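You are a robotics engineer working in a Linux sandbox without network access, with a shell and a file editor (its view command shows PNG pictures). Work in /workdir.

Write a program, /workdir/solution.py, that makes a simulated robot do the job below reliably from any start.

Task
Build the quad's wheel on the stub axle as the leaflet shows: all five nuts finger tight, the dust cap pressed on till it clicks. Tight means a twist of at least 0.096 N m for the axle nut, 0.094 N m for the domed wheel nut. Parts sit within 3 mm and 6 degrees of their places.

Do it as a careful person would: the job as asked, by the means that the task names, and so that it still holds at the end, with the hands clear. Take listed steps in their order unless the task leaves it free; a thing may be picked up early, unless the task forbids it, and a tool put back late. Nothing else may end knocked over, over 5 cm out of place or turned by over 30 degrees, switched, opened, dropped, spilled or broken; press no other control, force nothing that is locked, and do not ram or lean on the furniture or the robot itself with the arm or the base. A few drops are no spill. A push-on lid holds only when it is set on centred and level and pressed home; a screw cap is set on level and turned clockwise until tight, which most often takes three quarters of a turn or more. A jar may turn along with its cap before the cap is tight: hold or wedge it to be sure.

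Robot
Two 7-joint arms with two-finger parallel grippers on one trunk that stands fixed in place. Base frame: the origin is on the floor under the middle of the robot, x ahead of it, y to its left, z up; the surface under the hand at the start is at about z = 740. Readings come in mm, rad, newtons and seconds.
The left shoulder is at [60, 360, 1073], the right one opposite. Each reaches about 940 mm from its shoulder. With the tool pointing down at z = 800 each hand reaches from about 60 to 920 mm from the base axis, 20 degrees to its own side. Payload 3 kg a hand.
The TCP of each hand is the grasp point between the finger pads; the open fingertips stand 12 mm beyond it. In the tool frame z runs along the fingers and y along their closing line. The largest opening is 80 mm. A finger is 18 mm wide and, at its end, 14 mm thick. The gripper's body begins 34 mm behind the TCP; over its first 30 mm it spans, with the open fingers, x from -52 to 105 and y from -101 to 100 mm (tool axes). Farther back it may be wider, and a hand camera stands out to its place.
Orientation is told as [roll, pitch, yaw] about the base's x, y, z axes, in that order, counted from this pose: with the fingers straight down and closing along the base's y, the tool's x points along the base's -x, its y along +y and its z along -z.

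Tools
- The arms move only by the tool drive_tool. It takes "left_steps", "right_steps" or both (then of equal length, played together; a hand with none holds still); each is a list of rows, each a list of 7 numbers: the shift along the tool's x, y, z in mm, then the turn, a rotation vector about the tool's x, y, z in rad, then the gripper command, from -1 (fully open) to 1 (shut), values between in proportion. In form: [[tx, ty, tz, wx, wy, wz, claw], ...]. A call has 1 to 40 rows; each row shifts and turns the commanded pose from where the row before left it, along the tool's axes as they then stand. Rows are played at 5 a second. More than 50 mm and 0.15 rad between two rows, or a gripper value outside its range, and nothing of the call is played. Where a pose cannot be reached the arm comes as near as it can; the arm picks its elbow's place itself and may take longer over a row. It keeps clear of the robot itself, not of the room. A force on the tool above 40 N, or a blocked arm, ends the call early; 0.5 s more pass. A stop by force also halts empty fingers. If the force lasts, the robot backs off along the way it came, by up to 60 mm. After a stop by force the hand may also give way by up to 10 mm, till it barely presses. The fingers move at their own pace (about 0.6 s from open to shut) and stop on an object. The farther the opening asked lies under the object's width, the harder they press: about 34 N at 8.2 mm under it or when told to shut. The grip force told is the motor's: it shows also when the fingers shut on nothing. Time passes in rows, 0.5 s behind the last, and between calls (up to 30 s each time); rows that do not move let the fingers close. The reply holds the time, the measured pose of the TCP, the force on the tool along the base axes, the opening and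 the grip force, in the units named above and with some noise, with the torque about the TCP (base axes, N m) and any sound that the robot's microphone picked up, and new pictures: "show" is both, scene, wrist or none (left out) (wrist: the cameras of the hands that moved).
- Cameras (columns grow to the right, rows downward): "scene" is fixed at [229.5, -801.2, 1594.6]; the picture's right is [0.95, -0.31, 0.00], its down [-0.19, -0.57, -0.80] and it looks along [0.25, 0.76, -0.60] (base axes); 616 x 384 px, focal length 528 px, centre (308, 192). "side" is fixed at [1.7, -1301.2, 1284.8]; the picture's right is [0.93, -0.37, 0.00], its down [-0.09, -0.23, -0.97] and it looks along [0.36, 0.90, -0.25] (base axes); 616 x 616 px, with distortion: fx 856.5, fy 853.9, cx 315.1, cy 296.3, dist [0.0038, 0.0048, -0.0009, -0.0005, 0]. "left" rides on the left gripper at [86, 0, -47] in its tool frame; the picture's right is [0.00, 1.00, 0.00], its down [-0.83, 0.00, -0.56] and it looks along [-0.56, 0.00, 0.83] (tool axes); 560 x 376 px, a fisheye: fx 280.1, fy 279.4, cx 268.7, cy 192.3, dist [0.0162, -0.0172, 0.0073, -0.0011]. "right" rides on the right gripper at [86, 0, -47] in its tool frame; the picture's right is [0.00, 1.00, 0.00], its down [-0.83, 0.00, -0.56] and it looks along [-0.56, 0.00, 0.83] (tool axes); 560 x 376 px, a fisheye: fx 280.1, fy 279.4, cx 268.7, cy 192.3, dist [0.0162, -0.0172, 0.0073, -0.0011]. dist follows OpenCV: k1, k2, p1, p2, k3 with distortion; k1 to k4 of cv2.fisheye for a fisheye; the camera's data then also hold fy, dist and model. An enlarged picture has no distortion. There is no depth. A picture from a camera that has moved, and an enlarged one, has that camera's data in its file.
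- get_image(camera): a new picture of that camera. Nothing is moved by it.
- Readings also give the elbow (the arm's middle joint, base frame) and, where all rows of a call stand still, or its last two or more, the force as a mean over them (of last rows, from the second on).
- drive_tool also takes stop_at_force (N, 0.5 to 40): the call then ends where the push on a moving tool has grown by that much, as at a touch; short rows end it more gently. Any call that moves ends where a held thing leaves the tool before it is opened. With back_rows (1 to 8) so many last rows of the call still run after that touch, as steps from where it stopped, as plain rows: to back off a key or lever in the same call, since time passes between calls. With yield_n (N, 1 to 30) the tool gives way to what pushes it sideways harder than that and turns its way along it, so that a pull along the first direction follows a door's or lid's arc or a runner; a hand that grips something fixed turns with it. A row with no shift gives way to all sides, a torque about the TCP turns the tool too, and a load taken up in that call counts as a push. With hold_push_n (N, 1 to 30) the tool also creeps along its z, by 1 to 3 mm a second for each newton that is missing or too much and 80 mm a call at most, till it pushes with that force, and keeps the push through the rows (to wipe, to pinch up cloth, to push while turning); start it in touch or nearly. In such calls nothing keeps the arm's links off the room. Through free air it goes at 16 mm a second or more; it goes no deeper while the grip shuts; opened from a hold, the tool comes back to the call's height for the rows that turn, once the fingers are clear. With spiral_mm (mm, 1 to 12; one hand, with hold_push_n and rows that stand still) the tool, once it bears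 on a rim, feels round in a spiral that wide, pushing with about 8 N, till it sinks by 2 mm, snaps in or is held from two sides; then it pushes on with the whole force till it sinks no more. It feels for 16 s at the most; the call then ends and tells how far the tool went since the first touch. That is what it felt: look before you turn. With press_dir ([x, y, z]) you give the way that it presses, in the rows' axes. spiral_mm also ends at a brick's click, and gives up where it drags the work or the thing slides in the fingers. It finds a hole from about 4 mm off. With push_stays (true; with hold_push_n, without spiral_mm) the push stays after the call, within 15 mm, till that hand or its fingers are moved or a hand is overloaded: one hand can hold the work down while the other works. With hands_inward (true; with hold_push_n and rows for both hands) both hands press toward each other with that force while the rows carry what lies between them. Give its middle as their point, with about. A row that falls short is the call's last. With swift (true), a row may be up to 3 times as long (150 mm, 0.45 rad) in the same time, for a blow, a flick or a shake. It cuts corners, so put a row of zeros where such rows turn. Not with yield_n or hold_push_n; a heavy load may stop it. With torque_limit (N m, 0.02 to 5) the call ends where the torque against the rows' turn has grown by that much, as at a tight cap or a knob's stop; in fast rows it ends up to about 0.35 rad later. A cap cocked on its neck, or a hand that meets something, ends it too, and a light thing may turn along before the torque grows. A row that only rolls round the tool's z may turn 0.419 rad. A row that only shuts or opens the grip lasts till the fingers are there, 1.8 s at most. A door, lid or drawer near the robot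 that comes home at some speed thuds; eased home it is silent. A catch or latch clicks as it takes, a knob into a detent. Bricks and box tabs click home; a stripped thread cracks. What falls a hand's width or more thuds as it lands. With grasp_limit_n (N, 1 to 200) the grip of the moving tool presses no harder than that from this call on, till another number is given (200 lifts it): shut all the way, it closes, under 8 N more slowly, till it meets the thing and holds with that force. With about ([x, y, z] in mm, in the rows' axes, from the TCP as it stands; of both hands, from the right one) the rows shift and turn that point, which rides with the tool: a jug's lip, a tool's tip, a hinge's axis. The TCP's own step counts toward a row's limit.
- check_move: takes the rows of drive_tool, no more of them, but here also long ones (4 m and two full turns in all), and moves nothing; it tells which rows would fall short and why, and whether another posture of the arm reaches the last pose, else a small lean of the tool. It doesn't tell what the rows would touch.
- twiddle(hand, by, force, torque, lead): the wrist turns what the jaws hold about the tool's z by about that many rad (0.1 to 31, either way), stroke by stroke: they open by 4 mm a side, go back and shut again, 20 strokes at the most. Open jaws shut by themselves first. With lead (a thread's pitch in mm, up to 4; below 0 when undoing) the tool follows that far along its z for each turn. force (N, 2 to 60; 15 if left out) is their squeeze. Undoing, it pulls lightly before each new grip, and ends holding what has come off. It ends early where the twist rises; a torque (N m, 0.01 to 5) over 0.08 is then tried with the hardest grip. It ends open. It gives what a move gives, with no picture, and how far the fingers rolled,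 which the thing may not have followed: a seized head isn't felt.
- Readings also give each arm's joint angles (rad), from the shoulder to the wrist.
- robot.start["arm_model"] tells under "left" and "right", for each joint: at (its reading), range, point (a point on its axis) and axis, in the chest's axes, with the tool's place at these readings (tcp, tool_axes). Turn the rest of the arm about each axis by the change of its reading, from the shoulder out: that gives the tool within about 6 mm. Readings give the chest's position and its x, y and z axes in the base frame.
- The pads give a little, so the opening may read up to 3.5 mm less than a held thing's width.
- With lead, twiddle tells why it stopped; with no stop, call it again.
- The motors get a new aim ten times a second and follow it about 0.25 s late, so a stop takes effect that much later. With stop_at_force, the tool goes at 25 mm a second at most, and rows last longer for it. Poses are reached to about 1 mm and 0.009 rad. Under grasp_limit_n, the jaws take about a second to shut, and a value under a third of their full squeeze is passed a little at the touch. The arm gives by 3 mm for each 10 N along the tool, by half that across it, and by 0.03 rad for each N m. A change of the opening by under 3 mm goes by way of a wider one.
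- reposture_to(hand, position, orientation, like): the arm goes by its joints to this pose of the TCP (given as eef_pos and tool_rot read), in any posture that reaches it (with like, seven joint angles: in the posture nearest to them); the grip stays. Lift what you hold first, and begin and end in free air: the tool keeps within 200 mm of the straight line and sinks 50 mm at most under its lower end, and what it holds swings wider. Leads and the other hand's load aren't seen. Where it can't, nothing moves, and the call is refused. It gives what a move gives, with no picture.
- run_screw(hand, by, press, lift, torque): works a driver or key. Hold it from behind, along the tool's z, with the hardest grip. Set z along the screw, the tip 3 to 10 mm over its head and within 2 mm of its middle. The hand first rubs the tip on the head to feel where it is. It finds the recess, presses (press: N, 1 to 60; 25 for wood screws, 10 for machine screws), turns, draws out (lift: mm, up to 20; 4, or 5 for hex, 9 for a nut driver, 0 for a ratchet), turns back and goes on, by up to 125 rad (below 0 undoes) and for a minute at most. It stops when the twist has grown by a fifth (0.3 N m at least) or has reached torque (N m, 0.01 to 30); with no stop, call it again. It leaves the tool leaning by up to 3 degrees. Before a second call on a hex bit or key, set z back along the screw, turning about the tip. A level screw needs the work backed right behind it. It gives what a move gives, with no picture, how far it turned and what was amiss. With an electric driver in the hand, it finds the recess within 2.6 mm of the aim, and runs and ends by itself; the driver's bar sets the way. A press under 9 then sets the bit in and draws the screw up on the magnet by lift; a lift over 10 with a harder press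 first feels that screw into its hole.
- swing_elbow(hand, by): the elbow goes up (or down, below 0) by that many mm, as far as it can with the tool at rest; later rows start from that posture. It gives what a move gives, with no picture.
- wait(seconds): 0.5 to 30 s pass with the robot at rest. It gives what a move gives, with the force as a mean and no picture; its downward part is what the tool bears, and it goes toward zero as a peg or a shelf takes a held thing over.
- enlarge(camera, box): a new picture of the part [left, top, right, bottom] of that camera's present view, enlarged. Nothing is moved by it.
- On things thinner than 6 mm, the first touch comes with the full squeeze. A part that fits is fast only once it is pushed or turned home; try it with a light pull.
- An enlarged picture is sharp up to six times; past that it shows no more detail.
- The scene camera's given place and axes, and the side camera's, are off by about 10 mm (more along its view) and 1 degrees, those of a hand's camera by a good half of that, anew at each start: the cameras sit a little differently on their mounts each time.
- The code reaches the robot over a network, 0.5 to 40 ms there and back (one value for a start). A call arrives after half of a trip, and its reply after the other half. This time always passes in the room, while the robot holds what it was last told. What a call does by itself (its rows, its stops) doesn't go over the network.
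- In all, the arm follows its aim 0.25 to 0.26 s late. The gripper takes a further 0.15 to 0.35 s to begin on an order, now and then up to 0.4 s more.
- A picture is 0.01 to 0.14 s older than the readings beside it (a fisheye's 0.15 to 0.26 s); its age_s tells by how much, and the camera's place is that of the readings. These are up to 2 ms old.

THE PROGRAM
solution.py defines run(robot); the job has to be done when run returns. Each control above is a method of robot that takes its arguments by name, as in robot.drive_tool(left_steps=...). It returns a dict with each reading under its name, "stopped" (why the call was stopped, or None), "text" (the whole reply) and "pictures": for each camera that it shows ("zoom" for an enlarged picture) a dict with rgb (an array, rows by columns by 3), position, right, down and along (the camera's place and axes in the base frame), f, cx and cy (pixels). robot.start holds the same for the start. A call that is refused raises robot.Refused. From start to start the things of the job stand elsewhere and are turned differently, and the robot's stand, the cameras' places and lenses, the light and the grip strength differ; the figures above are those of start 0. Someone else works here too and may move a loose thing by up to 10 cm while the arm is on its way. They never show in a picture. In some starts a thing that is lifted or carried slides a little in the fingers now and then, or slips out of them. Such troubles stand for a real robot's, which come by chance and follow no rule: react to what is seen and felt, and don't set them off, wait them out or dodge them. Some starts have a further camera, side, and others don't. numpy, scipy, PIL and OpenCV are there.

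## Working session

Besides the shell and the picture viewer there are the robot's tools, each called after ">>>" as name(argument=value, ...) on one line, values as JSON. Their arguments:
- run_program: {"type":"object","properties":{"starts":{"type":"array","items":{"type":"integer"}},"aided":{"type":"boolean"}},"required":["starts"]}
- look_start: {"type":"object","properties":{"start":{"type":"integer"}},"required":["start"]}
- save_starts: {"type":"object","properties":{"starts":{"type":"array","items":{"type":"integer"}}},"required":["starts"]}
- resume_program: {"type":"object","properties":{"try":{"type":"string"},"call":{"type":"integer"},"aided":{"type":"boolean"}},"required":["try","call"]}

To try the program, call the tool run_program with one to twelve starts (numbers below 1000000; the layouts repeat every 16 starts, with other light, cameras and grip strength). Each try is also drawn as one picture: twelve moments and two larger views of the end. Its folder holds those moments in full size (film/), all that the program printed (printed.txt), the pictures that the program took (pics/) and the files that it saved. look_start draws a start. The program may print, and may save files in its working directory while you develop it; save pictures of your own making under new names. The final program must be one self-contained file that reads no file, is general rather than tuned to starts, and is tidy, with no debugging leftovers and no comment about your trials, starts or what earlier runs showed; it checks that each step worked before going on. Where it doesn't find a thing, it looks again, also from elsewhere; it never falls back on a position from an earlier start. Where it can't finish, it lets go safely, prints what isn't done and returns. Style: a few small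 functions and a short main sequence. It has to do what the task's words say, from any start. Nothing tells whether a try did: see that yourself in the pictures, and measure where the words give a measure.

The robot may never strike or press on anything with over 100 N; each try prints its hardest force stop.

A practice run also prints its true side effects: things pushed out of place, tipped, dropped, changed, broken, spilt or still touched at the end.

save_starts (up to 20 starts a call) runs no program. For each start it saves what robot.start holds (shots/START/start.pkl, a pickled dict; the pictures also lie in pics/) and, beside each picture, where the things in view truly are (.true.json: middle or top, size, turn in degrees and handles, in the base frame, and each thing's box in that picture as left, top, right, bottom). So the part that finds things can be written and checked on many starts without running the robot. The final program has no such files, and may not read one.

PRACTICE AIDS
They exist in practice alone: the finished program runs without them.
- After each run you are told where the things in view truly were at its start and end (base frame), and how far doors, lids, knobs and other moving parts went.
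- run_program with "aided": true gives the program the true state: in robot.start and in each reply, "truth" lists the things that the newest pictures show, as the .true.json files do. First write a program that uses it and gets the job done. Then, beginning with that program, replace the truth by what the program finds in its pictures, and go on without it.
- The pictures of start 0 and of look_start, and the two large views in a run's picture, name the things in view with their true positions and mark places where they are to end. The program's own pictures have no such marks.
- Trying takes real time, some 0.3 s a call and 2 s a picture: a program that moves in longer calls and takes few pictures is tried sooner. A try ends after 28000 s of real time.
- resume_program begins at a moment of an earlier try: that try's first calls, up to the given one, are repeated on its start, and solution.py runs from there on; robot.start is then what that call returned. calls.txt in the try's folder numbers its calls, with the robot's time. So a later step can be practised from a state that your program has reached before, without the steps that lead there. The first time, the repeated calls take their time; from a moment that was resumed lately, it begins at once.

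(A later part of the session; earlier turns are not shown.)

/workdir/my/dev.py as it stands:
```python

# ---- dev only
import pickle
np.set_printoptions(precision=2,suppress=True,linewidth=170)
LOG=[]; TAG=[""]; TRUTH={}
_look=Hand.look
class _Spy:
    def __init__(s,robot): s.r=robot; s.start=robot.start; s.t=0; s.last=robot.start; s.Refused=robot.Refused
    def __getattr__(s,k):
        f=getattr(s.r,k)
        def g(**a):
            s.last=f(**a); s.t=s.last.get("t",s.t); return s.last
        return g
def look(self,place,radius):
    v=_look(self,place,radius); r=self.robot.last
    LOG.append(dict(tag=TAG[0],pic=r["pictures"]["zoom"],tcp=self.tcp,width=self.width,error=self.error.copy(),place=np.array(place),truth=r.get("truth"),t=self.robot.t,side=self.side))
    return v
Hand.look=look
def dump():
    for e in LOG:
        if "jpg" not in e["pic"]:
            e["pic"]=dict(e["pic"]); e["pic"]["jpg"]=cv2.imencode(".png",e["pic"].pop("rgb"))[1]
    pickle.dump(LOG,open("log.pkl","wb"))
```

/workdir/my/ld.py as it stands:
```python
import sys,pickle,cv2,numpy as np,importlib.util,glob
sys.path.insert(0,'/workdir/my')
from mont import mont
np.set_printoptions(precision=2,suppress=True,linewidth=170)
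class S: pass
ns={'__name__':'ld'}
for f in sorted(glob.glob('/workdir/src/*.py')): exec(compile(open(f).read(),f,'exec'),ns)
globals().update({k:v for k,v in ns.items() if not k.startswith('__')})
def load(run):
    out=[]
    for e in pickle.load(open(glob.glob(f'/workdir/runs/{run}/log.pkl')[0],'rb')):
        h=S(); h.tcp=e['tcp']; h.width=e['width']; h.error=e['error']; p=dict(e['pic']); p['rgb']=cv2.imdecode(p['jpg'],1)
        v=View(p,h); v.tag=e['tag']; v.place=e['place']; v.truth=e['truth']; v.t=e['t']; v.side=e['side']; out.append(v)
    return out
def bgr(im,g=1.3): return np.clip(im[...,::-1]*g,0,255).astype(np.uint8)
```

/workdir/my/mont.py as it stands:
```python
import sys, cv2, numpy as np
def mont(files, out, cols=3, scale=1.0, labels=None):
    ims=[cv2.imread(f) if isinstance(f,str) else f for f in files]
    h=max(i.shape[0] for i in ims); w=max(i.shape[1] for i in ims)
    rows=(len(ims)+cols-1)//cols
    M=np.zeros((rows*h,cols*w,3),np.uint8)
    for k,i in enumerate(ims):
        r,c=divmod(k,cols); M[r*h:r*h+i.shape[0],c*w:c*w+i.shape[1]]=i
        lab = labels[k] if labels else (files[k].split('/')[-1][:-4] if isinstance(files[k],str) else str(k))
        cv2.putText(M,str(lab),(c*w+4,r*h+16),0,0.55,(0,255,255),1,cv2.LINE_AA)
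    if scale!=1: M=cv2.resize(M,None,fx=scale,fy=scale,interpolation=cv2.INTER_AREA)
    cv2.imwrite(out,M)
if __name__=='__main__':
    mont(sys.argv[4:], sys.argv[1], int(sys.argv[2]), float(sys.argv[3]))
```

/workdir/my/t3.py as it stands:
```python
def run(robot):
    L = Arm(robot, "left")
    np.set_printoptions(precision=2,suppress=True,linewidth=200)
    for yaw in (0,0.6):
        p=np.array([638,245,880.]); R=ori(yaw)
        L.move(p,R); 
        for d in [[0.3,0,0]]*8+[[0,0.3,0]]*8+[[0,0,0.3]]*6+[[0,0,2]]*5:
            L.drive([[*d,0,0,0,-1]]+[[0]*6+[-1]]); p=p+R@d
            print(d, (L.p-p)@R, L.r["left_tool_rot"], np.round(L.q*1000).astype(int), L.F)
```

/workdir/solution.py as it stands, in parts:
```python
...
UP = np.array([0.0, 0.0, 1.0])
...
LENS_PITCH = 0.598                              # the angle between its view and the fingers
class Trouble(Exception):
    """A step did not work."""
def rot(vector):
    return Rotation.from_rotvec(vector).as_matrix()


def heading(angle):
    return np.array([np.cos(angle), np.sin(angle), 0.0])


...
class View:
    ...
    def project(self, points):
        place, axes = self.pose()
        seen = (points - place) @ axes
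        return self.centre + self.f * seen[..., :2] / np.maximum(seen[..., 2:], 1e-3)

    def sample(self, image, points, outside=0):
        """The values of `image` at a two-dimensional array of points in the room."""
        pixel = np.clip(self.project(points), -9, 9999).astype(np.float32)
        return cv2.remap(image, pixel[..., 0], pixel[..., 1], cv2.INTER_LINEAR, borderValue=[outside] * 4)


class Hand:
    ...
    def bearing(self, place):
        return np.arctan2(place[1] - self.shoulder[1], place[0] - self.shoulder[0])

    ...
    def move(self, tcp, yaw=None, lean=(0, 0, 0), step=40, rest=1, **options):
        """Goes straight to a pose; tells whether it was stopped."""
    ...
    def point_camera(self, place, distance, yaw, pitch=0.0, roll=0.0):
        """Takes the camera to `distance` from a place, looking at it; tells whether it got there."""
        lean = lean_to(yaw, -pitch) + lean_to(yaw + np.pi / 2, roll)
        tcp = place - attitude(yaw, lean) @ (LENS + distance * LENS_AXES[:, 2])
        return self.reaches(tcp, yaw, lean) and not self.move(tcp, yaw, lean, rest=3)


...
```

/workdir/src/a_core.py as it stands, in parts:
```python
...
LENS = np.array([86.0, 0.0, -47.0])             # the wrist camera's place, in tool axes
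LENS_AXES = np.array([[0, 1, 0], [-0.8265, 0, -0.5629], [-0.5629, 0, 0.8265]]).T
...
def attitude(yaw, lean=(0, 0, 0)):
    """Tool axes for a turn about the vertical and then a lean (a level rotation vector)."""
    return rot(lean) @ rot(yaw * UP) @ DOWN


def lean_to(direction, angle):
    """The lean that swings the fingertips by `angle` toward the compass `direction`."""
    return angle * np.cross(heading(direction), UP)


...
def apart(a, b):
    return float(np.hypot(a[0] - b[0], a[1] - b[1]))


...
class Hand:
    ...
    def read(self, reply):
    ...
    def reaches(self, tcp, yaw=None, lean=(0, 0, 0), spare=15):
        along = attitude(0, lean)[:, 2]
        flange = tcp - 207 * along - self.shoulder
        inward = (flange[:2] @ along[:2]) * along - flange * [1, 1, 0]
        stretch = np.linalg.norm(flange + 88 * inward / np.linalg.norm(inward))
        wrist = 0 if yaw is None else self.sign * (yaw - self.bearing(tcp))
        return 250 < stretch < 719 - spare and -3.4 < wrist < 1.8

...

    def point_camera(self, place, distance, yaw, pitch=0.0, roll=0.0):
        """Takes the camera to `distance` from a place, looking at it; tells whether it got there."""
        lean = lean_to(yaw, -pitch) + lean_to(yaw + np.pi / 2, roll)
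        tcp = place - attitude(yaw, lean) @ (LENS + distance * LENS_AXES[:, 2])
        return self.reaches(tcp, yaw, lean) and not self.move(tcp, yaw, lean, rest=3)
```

View /workdir/my/m1.png

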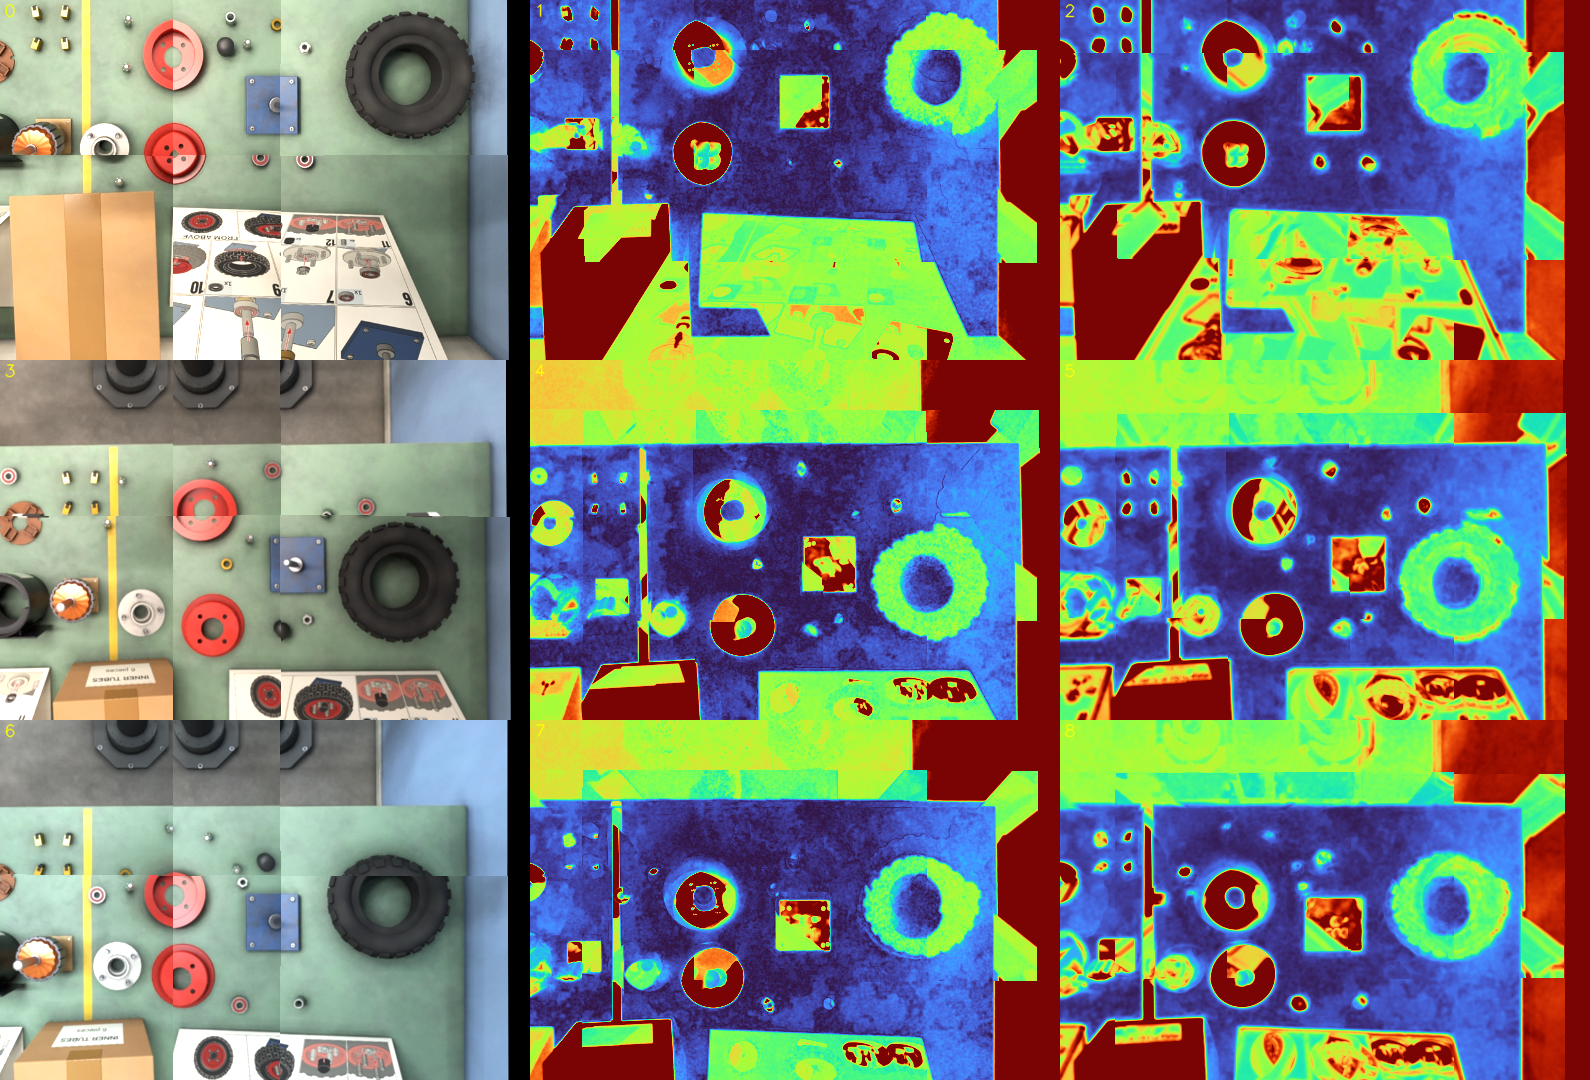

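```bash
cd /workdir; cat > src/c_plate.py <<'E'

# ---------------------------------------------------------------- the axle's plate, and calibration on it

SCREW_TOP = 13.3                                # the plate's screw heads above the table
CALIBRATION_POSES = [                           # distance, yaw from the arm's bearing, pitch, roll
    (215, 0, 0, 0), (230, 0.7, 0.2, 0.45), (220, 1.4, 0.55, 0), (330, 0.5, -0.2, 0), (270, 0, -0.35, 0),
    (330, -0.5, -0.2, 0), (230, -1.5, 0.2, -0.45), (220, -2.6, 0.5, 0), (330, -2.6, 0.1, 0.3)]


def level_grid(middle, half, step):
    """Points of a level square round `middle`; rows run along x."""
    offsets = np.arange(-half, half + step / 2, step)
    x, y = np.meshgrid(offsets, offsets, indexing="ij")
    return middle + np.stack([x, y, 0 * x], -1)


def find_plate(hand, table):
    """Roughly where the blue square plate is: x, y, the table's height and its turn."""
    for x, y in ((620, 250), (520, 100), (720, 100), (520, 350)):
        middle = np.array([x, y, table + 12.0])
        hand.point_camera(middle, 340, 0, LENS_PITCH)
        grid = level_grid(middle, 300, 2)
        view = hand.look(middle, 400)
        red, green, blue = np.moveaxis(view.sample(view.log, grid), -1, 0)
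        mask = ndimage.binary_opening((blue > green + 0.08) & (blue > red + 0.15), iterations=2)
        blobs, count = ndimage.label(ndimage.binary_fill_holes(mask))
        for blob in range(1, count + 1):
            centre, sides, turn = cv2.minAreaRect(grid[blobs == blob][:, :2].astype(np.float32))
            if 98 < min(sides) and max(sides) < 124 and 4 * np.sum(blobs == blob) > 0.6 * np.prod(sides):
                return np.array([*centre, table, np.radians(turn)])
    raise Trouble("the axle's plate was not found")


def plate_screws(plate):
    corners = [heading(plate[3] + np.pi / 4 + k * np.pi / 2) for k in range(4)]
    return plate[:3] + SCREW_TOP * UP + 44 * np.sqrt(2) * np.array(corners)


def screw_pixel(view, screw, turn, search):
    """Where the picture shows the cross of a screw head near `screw`, and how well it matches."""
    step = 0.2
    along, across, _ = np.moveaxis(abs(level_grid(np.zeros(3), 3, step) @ rot(turn * UP)), -1, 0)
    slots = (np.minimum(along, across) < 0.5) & (np.maximum(along, across) < 2.6)
    cross = cv2.GaussianBlur(1 - slots.astype(np.float32), (0, 0), 1.2)
    patch = view.sample(view.rgb, level_grid(screw, search + 3, step)).astype(np.float32).sum(2)
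    match = cv2.matchTemplate(patch, cross, cv2.TM_CCOEFF_NORMED)
    i, j = np.add(np.unravel_index(match[1:-1, 1:-1].argmax(), match[1:-1, 1:-1].shape), 1)
    peak = np.array([i + summit(*match[i - 1:i + 2, j]), j + summit(*match[i, j - 1:j + 2])])
    return view.project(screw + [*(peak * step - search), 0]), match[i, j]


def summit(before, top, after):
    """The offset of a parabola's peak from the middle one of three samples."""
    return np.clip(0.5 * (before - after) / (before - 2 * top + after - 1e-9), -1, 1)


def calibrate(hand, plate, doubt):
    """Fits the camera's mounting error to the plate's screws; returns the plate's place, known to `doubt` mm."""
    views = []
    for distance, yaw, pitch, roll in CALIBRATION_POSES:
        middle = plate[:3] + 30 * UP
        if hand.point_camera(middle, distance, hand.bearing(plate) + hand.sign * yaw, pitch, roll):
            views.append(hand.look(middle, 95))
    start = fitted = np.r_[hand.error, plate]
    spread = np.array([5, 5, 5, 9, 9, 9, 3, 3, doubt, doubt, doubt, doubt / 100])

    def misses(guess):
        screws = plate_screws(guess[8:])
        for view in views:
            view.error = guess[:8]
        return np.concatenate([view.project(screws[k]) - pixel for view, k, pixel in seen]
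                              + [0.4 * (guess - start) / spread])

    for search in (14, 6, 3):
        found = [(view, k, *screw_pixel(view, screw, fitted[11], search))
                 for view in views for k, screw in enumerate(plate_screws(fitted[8:]))]
        seen = [(view, k, pixel) for view, k, pixel, match in found if match > 0.55]
        fitted = least_squares(misses, fitted, loss="cauchy", f_scale=search / 4, x_scale=spread).x
        close = np.sum(abs(misses(fitted)[:-len(start)]) < 1.5) / 2
    print("CAL", hand.side, fitted, len(views), len(seen), close, misses(fitted)[:-12].std())  # dev
    if close < 7:
        raise Trouble(f"the {hand.side} camera could not be calibrated")
    hand.error = fitted[:8]
    return fitted[8:]

E
cat > my/t10.py <<'E'
def run(robot):
    robot=_Spy(robot)
    L,Rr=Hand(robot,"left"),Hand(robot,"right")
    try:
        Rr.move([450,-420,1080],0)
        TAG[0]="plate"; plate=find_plate(L,740); print(plate)
        TAG[0]="cal"; plate=calibrate(L,plate,10); print(robot.t)
        A=plate[:3]
        for dx,dy,yaw in ((110,230,-np.pi),(110,30,-np.pi),(110,-170,-np.pi),(110,-370,-np.pi),(-110,-370,0),(-110,-170,0),(-110,30,0),(-110,230,0)):
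            P=A+[dx,dy,0]
            ok=L.point_camera(P,330,yaw,LENS_PITCH)
            if not ok: print("unreached",dx,dy)
            TAG[0]="wide"; L.look(P,400); TAG[0]="tile"; L.look(P,150)
        print(robot.t)
        L.move([350,450,1050],0)
        TAG[0]="calR"; calibrate(Rr,plate,0.1); print(robot.t)
    finally:
        dump()
E
cat src/*.py my/dev.py my/t10.py > solution.py
```

```text
(no output)
```

>>> run_program(starts=[1,6,9,8], aided=true)

```text
start 1: the program crashed; ended at 71 s after 51 calls; force stops 2, the hardest at 40 N; side effects: pressed on wall right with the arm or base; picture: runs/015_start1/film.png
truly, at the start (base frame, mm): 
truly, at the end (base frame, mm): 
[536.   244.   740.     1.57]
CAL left [ -9.77   3.68   9.81   8.2   -8.75   3.13   0.88   0.11 538.   245.27 740.08   1.57] 8 31 29.5 0.43123782261915494
30.6
unreached -110 30
unreached -110 230
52.8
  ret = _var(a, axis=axis, dtype=dtype, out=out, ddof=ddof,
  arrmean = um.true_divide(arrmean, div, out=arrmean,
  ret = ret.dtype.type(ret / rcount)
CAL right [  0.     0.     0.     0.     0.     0.     0.     0.   538.   245.27 740.08   1.57] 0 0 0.0 nan
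Traceback (most recent call last):
  File "solution.py", line 284, in run
    TAG[0]="calR"; calibrate(Rr,plate,0.1); print(robot.t)
                   ~~~~~~~~~^^^^^^^^^^^^^^
  File "solution.py", line 242, in calibrate
    raise Trouble(f"the {hand.side} camera could not be calibrated")
<run_path>.Trouble: the right camera could not be calibrated

start 6: the program crashed; ended at 56 s after 43 calls; force stops 0; side effects: none; picture: runs/015_start6/film.png
truly, at the start (base frame, mm): 
truly, at the end (base frame, mm): 
[734.   298.   740.     1.57]
CAL left [ -2.24   3.68  -1.39   6.88 -14.06  13.64  -1.1    1.08 737.76 294.94 739.89   1.57] 7 28 28.0 0.33755762670967915
26.0
unreached -110 -370
48.2
CAL right [  3.7    3.06   3.13   6.91  -1.03   1.11  -0.35   0.39 737.77 294.94 739.89   1.57] 1 3 3.0 0.02536795136602386
Traceback (most recent call last):
  File "solution.py", line 284, in run
    TAG[0]="calR"; calibrate(Rr,plate,0.1); print(robot.t)
                   ~~~~~~~~~^^^^^^^^^^^^^^
  File "solution.py", line 242, in calibrate
    raise Trouble(f"the {hand.side} camera could not be calibrated")
<run_path>.Trouble: the right camera could not be calibrated

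start 9: the program ran to its end; ended at 60 s after 47 calls; force stops 0; side effects: none; picture: runs/015_start9/film.png
truly, at the start (base frame, mm): 
truly, at the end (base frame, mm): 
[729.   238.   740.     1.57]
CAL left [ -0.45   5.8   -8.97   0.77  -0.21   0.45   0.76   1.67 737.75 244.73 739.67   1.57] 7 28 28.0 0.24915226334893067
27.2
unreached 110 -370
unreached -110 -370
unreached -110 -170
45.4
CAL right [ -0.44  -1.13  -1.83  -5.94   4.06  -0.05   0.72   2.11 737.74 244.82 739.73   1.57] 4 15 15.0 0.2956052941287538
60.4

start 8: the program ran to its end; ended at 58 s after 47 calls; force stops 0; side effects: none; picture: runs/015_start8/film.png
truly, at the start (base frame, mm): brass collar middle [632.0, -51.0, 744.0], turned -155.0 degrees; distance tube middle [891.0, 300.0, 750.0], turned 119.0 degrees; wheel bearing middle [899.0, 176.0, 745.0], turned -129.0 degrees; wheel bearing middle [686.0, -104.0, 745.0], turned -117.0 degrees; wheel hub middle [818.0, -66.0, 766.0], turned -11.0 degrees; red rim half middle [843.0, 65.0, 751.0], turned -90.0 degrees; red rim half middle [685.0, 49.0, 751.0], turned -86.0 degrees; knobbly tyre middle [698.0, 463.0, 769.0], turned 67.0 degrees; axle nut middle [662.0, 184.0, 745.0], turned 22.0 degrees; domed wheel nut middle [541.0, 33.0, 754.0], turned -133.0 degrees; domed wheel nut middle [673.0, -42.0, 754.0], turned -169.0 degrees; domed wheel nut middle [558.0, 116.0, 754.0], turned 167.0 degrees; domed wheel nut middle [618.0, 170.0, 754.0], turned 2.0 degrees; black dust cap middle [606.0, 226.0, 753.0], turned 109.0 degrees; copper-wound armature middle [798.0, -187.0, 809.0], turned -90.0 degrees; brass brush holder middle [621.0, -162.0, 747.0], turned 5.0 degrees
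truly, at the end (base frame, mm): brass collar middle [632.0, -51.0, 744.0], turned -155.0 degrees; distance tube middle [891.0, 300.0, 750.0], turned 119.0 degrees; wheel bearing middle [899.0, 176.0, 745.0], turned -129.0 degrees; wheel bearing middle [686.0, -104.0, 745.0], turned -117.0 degrees; wheel hub middle [818.0, -66.0, 766.0], turned -11.0 degrees; red rim half middle [843.0, 65.0, 751.0], turned -90.0 degrees; red rim half middle [685.0, 49.0, 751.0], turned -86.0 degrees; knobbly tyre middle [698.0, 463.0, 769.0], turned 67.0 degrees; axle nut middle [662.0, 184.0, 745.0], turned 22.0 degrees; domed wheel nut middle [541.0, 33.0, 754.0], turned -133.0 degrees; domed wheel nut middle [673.0, -42.0, 754.0], turned -169.0 degrees; domed wheel nut middle [558.0, 116.0, 754.0], turned 167.0 degrees; domed wheel nut middle [618.0, 170.0, 754.0], turned 2.0 degrees; black dust cap middle [606.0, 226.0, 753.0], turned 109.0 degrees; wheel leaflet middle [1052.0, 264.0, 873.0], turned -93.0 degrees; brass brush holder middle [621.0, -162.0, 747.0], turned 5.0 degrees
[742.   246.   740.     1.57]
CAL left [ -2.6    3.53   5.56   5.98 -10.61   5.66   1.68   1.52 737.58 245.25 740.2    1.57] 7 27 27.0 0.3303665107991527
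25.7
unreached 110 -370
unreached -110 -370
unreached -110 -170
43.4
CAL right [  0.15  -7.87   8.6    8.04   0.96   8.7   -0.09  -0.08 737.68 245.11 740.24   1.57] 4 15 15.0 0.26168229996999764
58.3
```

```bash
cd /workdir; tail -22 runs/015_start1/calls.txt | tr '\n' ';'; ls runs/015_start1/film
```

```text
30 40.7 s enlarge;31 40.8 s enlarge;32 41.5 s drive_tool;33 41.5 s enlarge;34 41.5 s enlarge;35 48.9 s drive_tool;36 48.9 s enlarge;37 49.0 s enlarge;38 51.1 s drive_tool;39 51.1 s enlarge;40 51.1 s enlarge;41 52.8 s drive_tool;42 52.8 s enlarge;43 52.9 s enlarge;44 54.5 s drive_tool;45 57.7 s drive_tool;46 58.6 s drive_tool;47 60.7 s drive_tool;48 62.6 s drive_tool;49 65.1 s drive_tool;50 67.5 s drive_tool;51 70.7 s drive_tool;00_0s.png
01_5s.png
02_11s.png
03_17s.png
04_24s.png
05_31s.png
06_42s.png
07_49s.png
08_55s.png
09_61s.png
10_68s.png
11_71s.png
```

View /workdir/runs/015_start1/film.png

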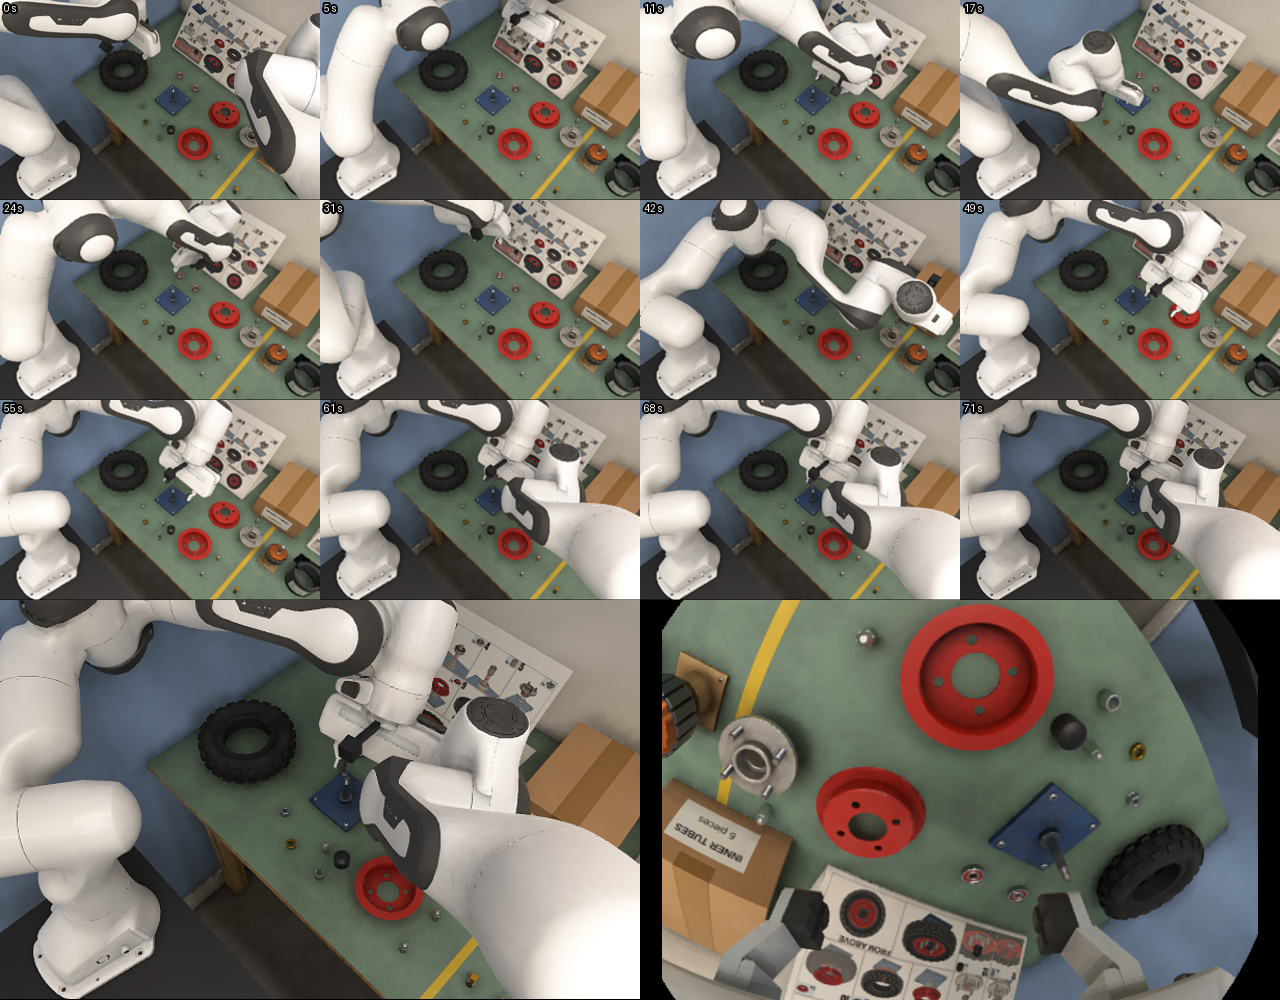

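```bash
cd /workdir; python3 - <<'E'
import re
s=open('src/a_core.py').read()
a=s.index('    def point_camera')
s=s[:a]+'''    def camera_pose(self, place, distance, turn, tilt):
        """The pose that looks at a place, turned from the arm's bearing and leaning outward by `tilt`."""
        yaw, lean = self.bearing(place) + self.sign * turn, lean_to(self.bearing(place), tilt)
        return place - attitude(yaw, lean) @ (LENS + distance * LENS_AXES[:, 2]), yaw, lean

    def point_camera(self, place, distance, turn=0.0, tilt=0.0):
        """Goes to that pose if it is in reach; tells whether it got there."""
        pose = self.camera_pose(place, distance, turn, tilt)
        return self.reaches(*pose) and not self.move(*pose, rest=3)

'''
open('src/a_core.py','w').write(s)
s=open('src/c_plate.py').read()
s=re.sub(r'CALIBRATION_POSES = \[.*?\]\n','''CALIBRATION_POSES = [                           # distance, turn from the arm's bearing, lean outward
    (220, 1.4, 0.3), (230, 0.7, -0.45), (400, 0.5, 0.2), (215, 0, 0), (380, 0, 0.25), (400, -0.5, 0.2),
    (230, -1.5, -0.3), (300, -2.2, 0.2), (220, -3.1, 0.5)]
''',s,flags=re.S)
s=s.replace("for distance, yaw, pitch, roll in CALIBRATION_POSES:","for pose in CALIBRATION_POSES:").replace("hand.point_camera(middle, distance, hand.bearing(plate) + hand.sign * yaw, pitch, roll)","hand.point_camera(middle, *pose)")
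s=s.replace("hand.point_camera(middle, 340, 0, LENS_PITCH)","hand.point_camera(middle, 340, 0, -0.4)").replace("[5, 5, 5, 9, 9, 9, 3, 3,","[6, 6, 6, 9, 9, 9, 2, 2,").replace("for search in (14, 6, 3)","for search in (20, 8, 3)")
open('src/c_plate.py','w').write(s)
s=open('my/dev.py').read()
s=s.replace('s.t=s.last.get("t",s.t); return s.last','s.t=s.last.get("t",s.t); CALLS.append((k,{x:y for x,y in a.items() if "steps" not in x},TAG[0],{x:y for x,y in s.last.items() if x not in ("pictures","text")},s.last["text"][-300:] if k!="drive_tool" else "")); return s.last').replace("LOG=[];","LOG=[]; CALLS=[];").replace('pickle.dump(LOG,open("log.pkl","wb"))','pickle.dump(LOG,open("log.pkl","wb")); pickle.dump(CALLS,open("calls.pkl","wb"))')
open('my/dev.py','w').write(s)
E
cat > my/t10.py <<'E'
def run(robot):
    robot=_Spy(robot)
    L,Rr=Hand(robot,"left"),Hand(robot,"right")
    try:
        Rr.move([450,-420,1080],0)
        TAG[0]="plate"; plate=find_plate(L,740); print(plate)
        TAG[0]="cal"; plate=calibrate(L,plate,10); print(robot.t)
        A=plate[:3]
        tiles=[A+[dx,dy,0] for dx,dy in ((110,230),(110,30),(110,-170),(110,-370),(-110,-370),(-110,-170),(-110,30),(-110,230))]
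        for P in sorted(tiles,key=lambda P:apart(P,L.shoulder)<580):
            ok=any(L.point_camera(P,330,*o) for o in ([(0,-LENS_PITCH)] if apart(P,L.shoulder)<580 else [(-np.pi,LENS_PITCH),(-np.pi,0.85)]))
            if not ok: print("unreached",P-A)
            TAG[0]="wide"; L.look(P,400); TAG[0]="tile"; L.look(P,165)
        print(robot.t)
        L.move([360,420,1090],0)
        TAG[0]="calR"; calibrate(Rr,plate,0.1); print(robot.t)
        Rr.move([450,-420,1080],0)
        TAG[0]="elbow"
        L.move([480,250,1000],0); L.read(robot.swing_elbow(hand="left",by=-15)); L.move([560,200,950],0); L.move([480,250,1000],0)
        L.read(robot.swing_elbow(hand="left",by=100))
        L.read(robot.swing_elbow(hand="left",by=-15))
        q=np.array(robot.last["left_joint angles"]); q[[2,4]]=0; q[0]=-L.bearing(L.tcp)
        L.read(robot.reposture_to(hand="left",position=L.tcp.tolist(),orientation=robot.last["left_tool_rot"],like=q.tolist()))
    finally:
        dump()
E
cat src/*.py my/dev.py my/t10.py > solution.py
cat > my/cl.py <<'E'
import sys,pickle,numpy as np
np.set_printoptions(precision=2,suppress=True,linewidth=200)
C=pickle.load(open(f'/workdir/runs/{sys.argv[1]}/calls.pkl','rb')); side=sys.argv[2]
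for i,(k,a,tag,r,txt) in enumerate(C):
    if 't' in r and (len(sys.argv)<4 or any(s in tag for s in sys.argv[3].split(','))):
        print(i+1,k[:5],tag,r['t'],np.round(r[side+'_eef_pos']),np.array(r[side+'_joint angles']),np.round(r[side+'_elbow']),(r['stopped'] or '')[:60])
E
```

```text
(no output)
```

>>> run_program(starts=[1,6,12,14], aided=true)

```text
start 1: the program ran to its end; ended at 93 s after 62 calls; force stops 0; side effects: none; picture: runs/016_start1/film.png
truly, at the start (base frame, mm): 
truly, at the end (base frame, mm): 
[535.   244.   740.     1.57]
CAL left [ -9.83   2.85  10.07   8.79  -5.16   0.63   1.32   0.72 537.95 245.4  739.75   1.57] 6 23 23.0 0.3988162893870858
26.3
51.6
CAL right [  3.47   5.92  -5.93  -0.72   9.75  -7.05   0.48   0.42 538.03 245.34 739.8    1.57] 7 26 24.5 0.7806361743740701
74.3

start 6: the program ran to its end; ended at 80 s after 58 calls; force stops 0; side effects: none; picture: runs/016_start6/film.png
truly, at the start (base frame, mm): 
truly, at the end (base frame, mm): 
[735.   298.   740.     1.57]
CAL left [ -1.73   3.63  -0.96   5.02 -14.12  13.08   1.03   1.27 737.73 295.23 739.8    1.57] 8 31 31.0 0.26004535993119815
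27.6
52.8
CAL right [  3.61   2.47   2.54   9.7   -0.11   0.06   1.63   0.22 737.73 295.22 739.79   1.57] 3 11 11.0 0.21565160836761724
64.6

start 12: the program ran to its end; ended at 94 s after 62 calls; force stops 0; side effects: none; picture: runs/016_start12/film.png
truly, at the start (base frame, mm): 
truly, at the end (base frame, mm): 
[590.   297.   740.     1.57]
CAL left [  0.83  -2.79   5.36  -0.58   0.44   7.44  -0.52  -1.36 588.12 295.09 739.94   1.57] 8 32 32.0 0.26293967766339243
29.6
55.1
CAL right [ -0.78   0.84   6.48  19.93   1.6   11.36   1.41  -2.3  588.13 295.48 740.01   1.57] 5 19 19.0 0.38129312922553715
74.4

start 14: the program ran to its end; ended at 80 s after 58 calls; force stops 0; side effects: none; picture: runs/016_start14/film.png
truly, at the start (base frame, mm): 
truly, at the end (base frame, mm): 
[731. 296. 740.   0.]
CAL left [ -6.5   -2.14   4.64  -6.92   7.88  -0.42  -0.1   -0.05 737.85 295.22 739.85  -0.  ] 8 31 31.0 0.35611496706166695
28.5
53.4
CAL right [  1.46  -0.5  -12.3   -2.69   5.58   7.17  -0.     0.05 737.86 295.22 739.85  -0.  ] 3 11 11.0 0.26657229911888264
64.4
```

```bash
cd /workdir; python3 my/cl.py 016_start1 left plate,cal,tile,elbow | grep -v calR
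```

```text
2 drive plate 4.9 [ 614.  251. 1008.] [ 0.14  0.35  0.06  1.71 -0.02  1.48  0.01] [ 242.  330. 1341.] 
4 drive cal 9.1 [481. 218. 898.] [ 0.21 -0.03  0.09  2.77 -0.16  0.1   1.62] [ 128.  337. 1390.] 
6 drive cal 12.5 [560. 210. 912.] [ 0.19  0.38  0.11  1.93 -0.02  1.28  0.77] [ 248.  317. 1338.] 
8 drive cal 15.5 [501. 253. 901.] [ 0.09  0.03  0.15  2.55 -0.01  0.57  0.  ] [ 147.  339. 1386.] 
10 drive cal 19.2 [584. 277. 908.] [-0.04  0.33  0.21  2.04 -0.1   1.08 -1.51] [ 240.  348. 1346.] 
12 drive cal 22.2 [558. 308. 978.] [-0.14 -0.08  0.24  2.49  0.08  0.54 -2.4 ] [ 113.  348. 1394.] 
14 drive cal 26.3 [504. 252. 906.] [ 0.73  0.02 -0.54  2.82 -0.18 -0.2  -2.96] [ 144.  340. 1389.] 
16 drive cal 29.8 [603. 469. 982.] [ 0.13  0.03 -0.3   2.56  0.14 -0.04 -3.26] [ 150.  374. 1387.] 
19 drive tile 32.0 [605. 280. 985.] [ 0.29  0.01 -0.15  2.56 -0.06 -0.03 -3.09] [ 146.  347. 1386.] 
22 drive tile 34.2 [608.  95. 983.] [ 0.38  0.16  0.07  2.37 -0.03  0.01 -3.12] [ 179.  304. 1372.] 
25 drive tile 36.4 [613. -96. 979.] [ 0.57  0.43  0.11  1.96 -0.19  0.15 -2.99] [ 232.  242. 1328.] 
28 drive tile 38.8 [403. -88. 982.] [ 0.62  0.06  0.27  2.52 -0.17 -0.03 -3.  ] [ 127.  284. 1385.] 
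31 drive tile 46.6 [462.  46. 983.] [ 0.63  0.35  0.04  1.79 -0.01  1.6   0.01] [ 206.  246. 1342.] 
34 drive tile 49.0 [472. 265. 984.] [ 0.38  0.1  -0.15  2.14  0.01  1.5  -0.02] [ 171.  330. 1379.] 
37 drive tile 51.6 [469. 488. 983.] [ 0.09  0.13 -0.4   2.12  0.04  1.5  -0.04] [ 179.  382. 1375.] 
40 drive tile 53.8 [ 371.  426. 1076.] [ 0.12 -0.74 -0.3   2.69 -0.2   1.24  0.02] [ -88.  402. 1361.] stopped in row 8 (left hand): the arm was blocked; the comma
56 drive elbow 84.8 [ 479.  249. 1000.] [ 0.34 -0.24 -0.09  2.54 -0.02  0.85  0.28] [  67.  365. 1400.] 
57 swing elbow 86.5 [ 479.  249. 1000.] [ 1.05 -0.34 -0.79  2.53 -0.3   0.89  0.49] [  83.  434. 1389.] 
58 drive elbow 87.8 [559. 201. 952.] [ 1.15  0.14 -0.85  2.29  0.15  0.76  0.2 ] [ 156.  296. 1379.] 
59 drive elbow 89.1 [482. 250. 999.] [ 1.1  -0.35 -0.84  2.52 -0.34  0.89  0.52] [  89.  438. 1389.] 
60 swing elbow 90.1 [482. 251. 999.] [ 0.97 -0.31 -0.72  2.53 -0.27  0.87  0.46] [  85.  420. 1393.] 
61 swing elbow 91.3 [482. 251. 999.] [ 1.21 -0.4  -0.94  2.52 -0.41  0.91  0.57] [  95.  456. 1383.] 
62 repos elbow 93.2 [482. 251. 999.] [ 0.49 -0.25 -0.24  2.54 -0.08  0.84  0.31] [  69.  381. 1399.] 
```

```bash
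cd /workdir; python3 - <<'E'
import pickle,numpy as np
for s in (1,6,12,14):
    C=pickle.load(open(f'/workdir/runs/016_start{s}/calls.pkl','rb'))
    print(s,'max elbow y',max(c[3]['left_elbow'][1] for c in C if 't' in c[3] and c[2]!='elbow'),'max|q3|',max(abs(c[3]['left_joint angles'][2]) for c in C if 't' in c[3] and c[2]!='elbow'),[ (i+1,c[2],c[3]['stopped'][:250],c[3]['left_ft_force'],c[3]['right_eef_pos']) for i,c in enumerate(C) if c[3].get('stopped')])
E
python3 - <<'E'
import sys; sys.path.insert(0,'/workdir/my')
from ld import *
V=[v for v in load('016_start14') if v.tag=='tile']
mont([bgr(v.rgb) for v in V],'/workdir/my/m1.png',4,0.8); print([(v.f,v.centre,v.rgb.shape) for v in V[:1]])
E
```

```text
1 max elbow y 402.0 max|q3| 0.538 [(40, 'tile', 'stopped in row 8 (left hand): the arm was blocked; the commanded pose is now the measured one', [0.3, -0.6, 0.8], [448.6, -420.2, 1079.7])]
6 max elbow y 431.3 max|q3| 0.398 []
12 max elbow y 398.6 max|q3| 0.398 []
14 max elbow y 435.6 max|q3| 0.408 []
[(507.6, array([271.5, 290.7]), (560, 560, 3))]
```

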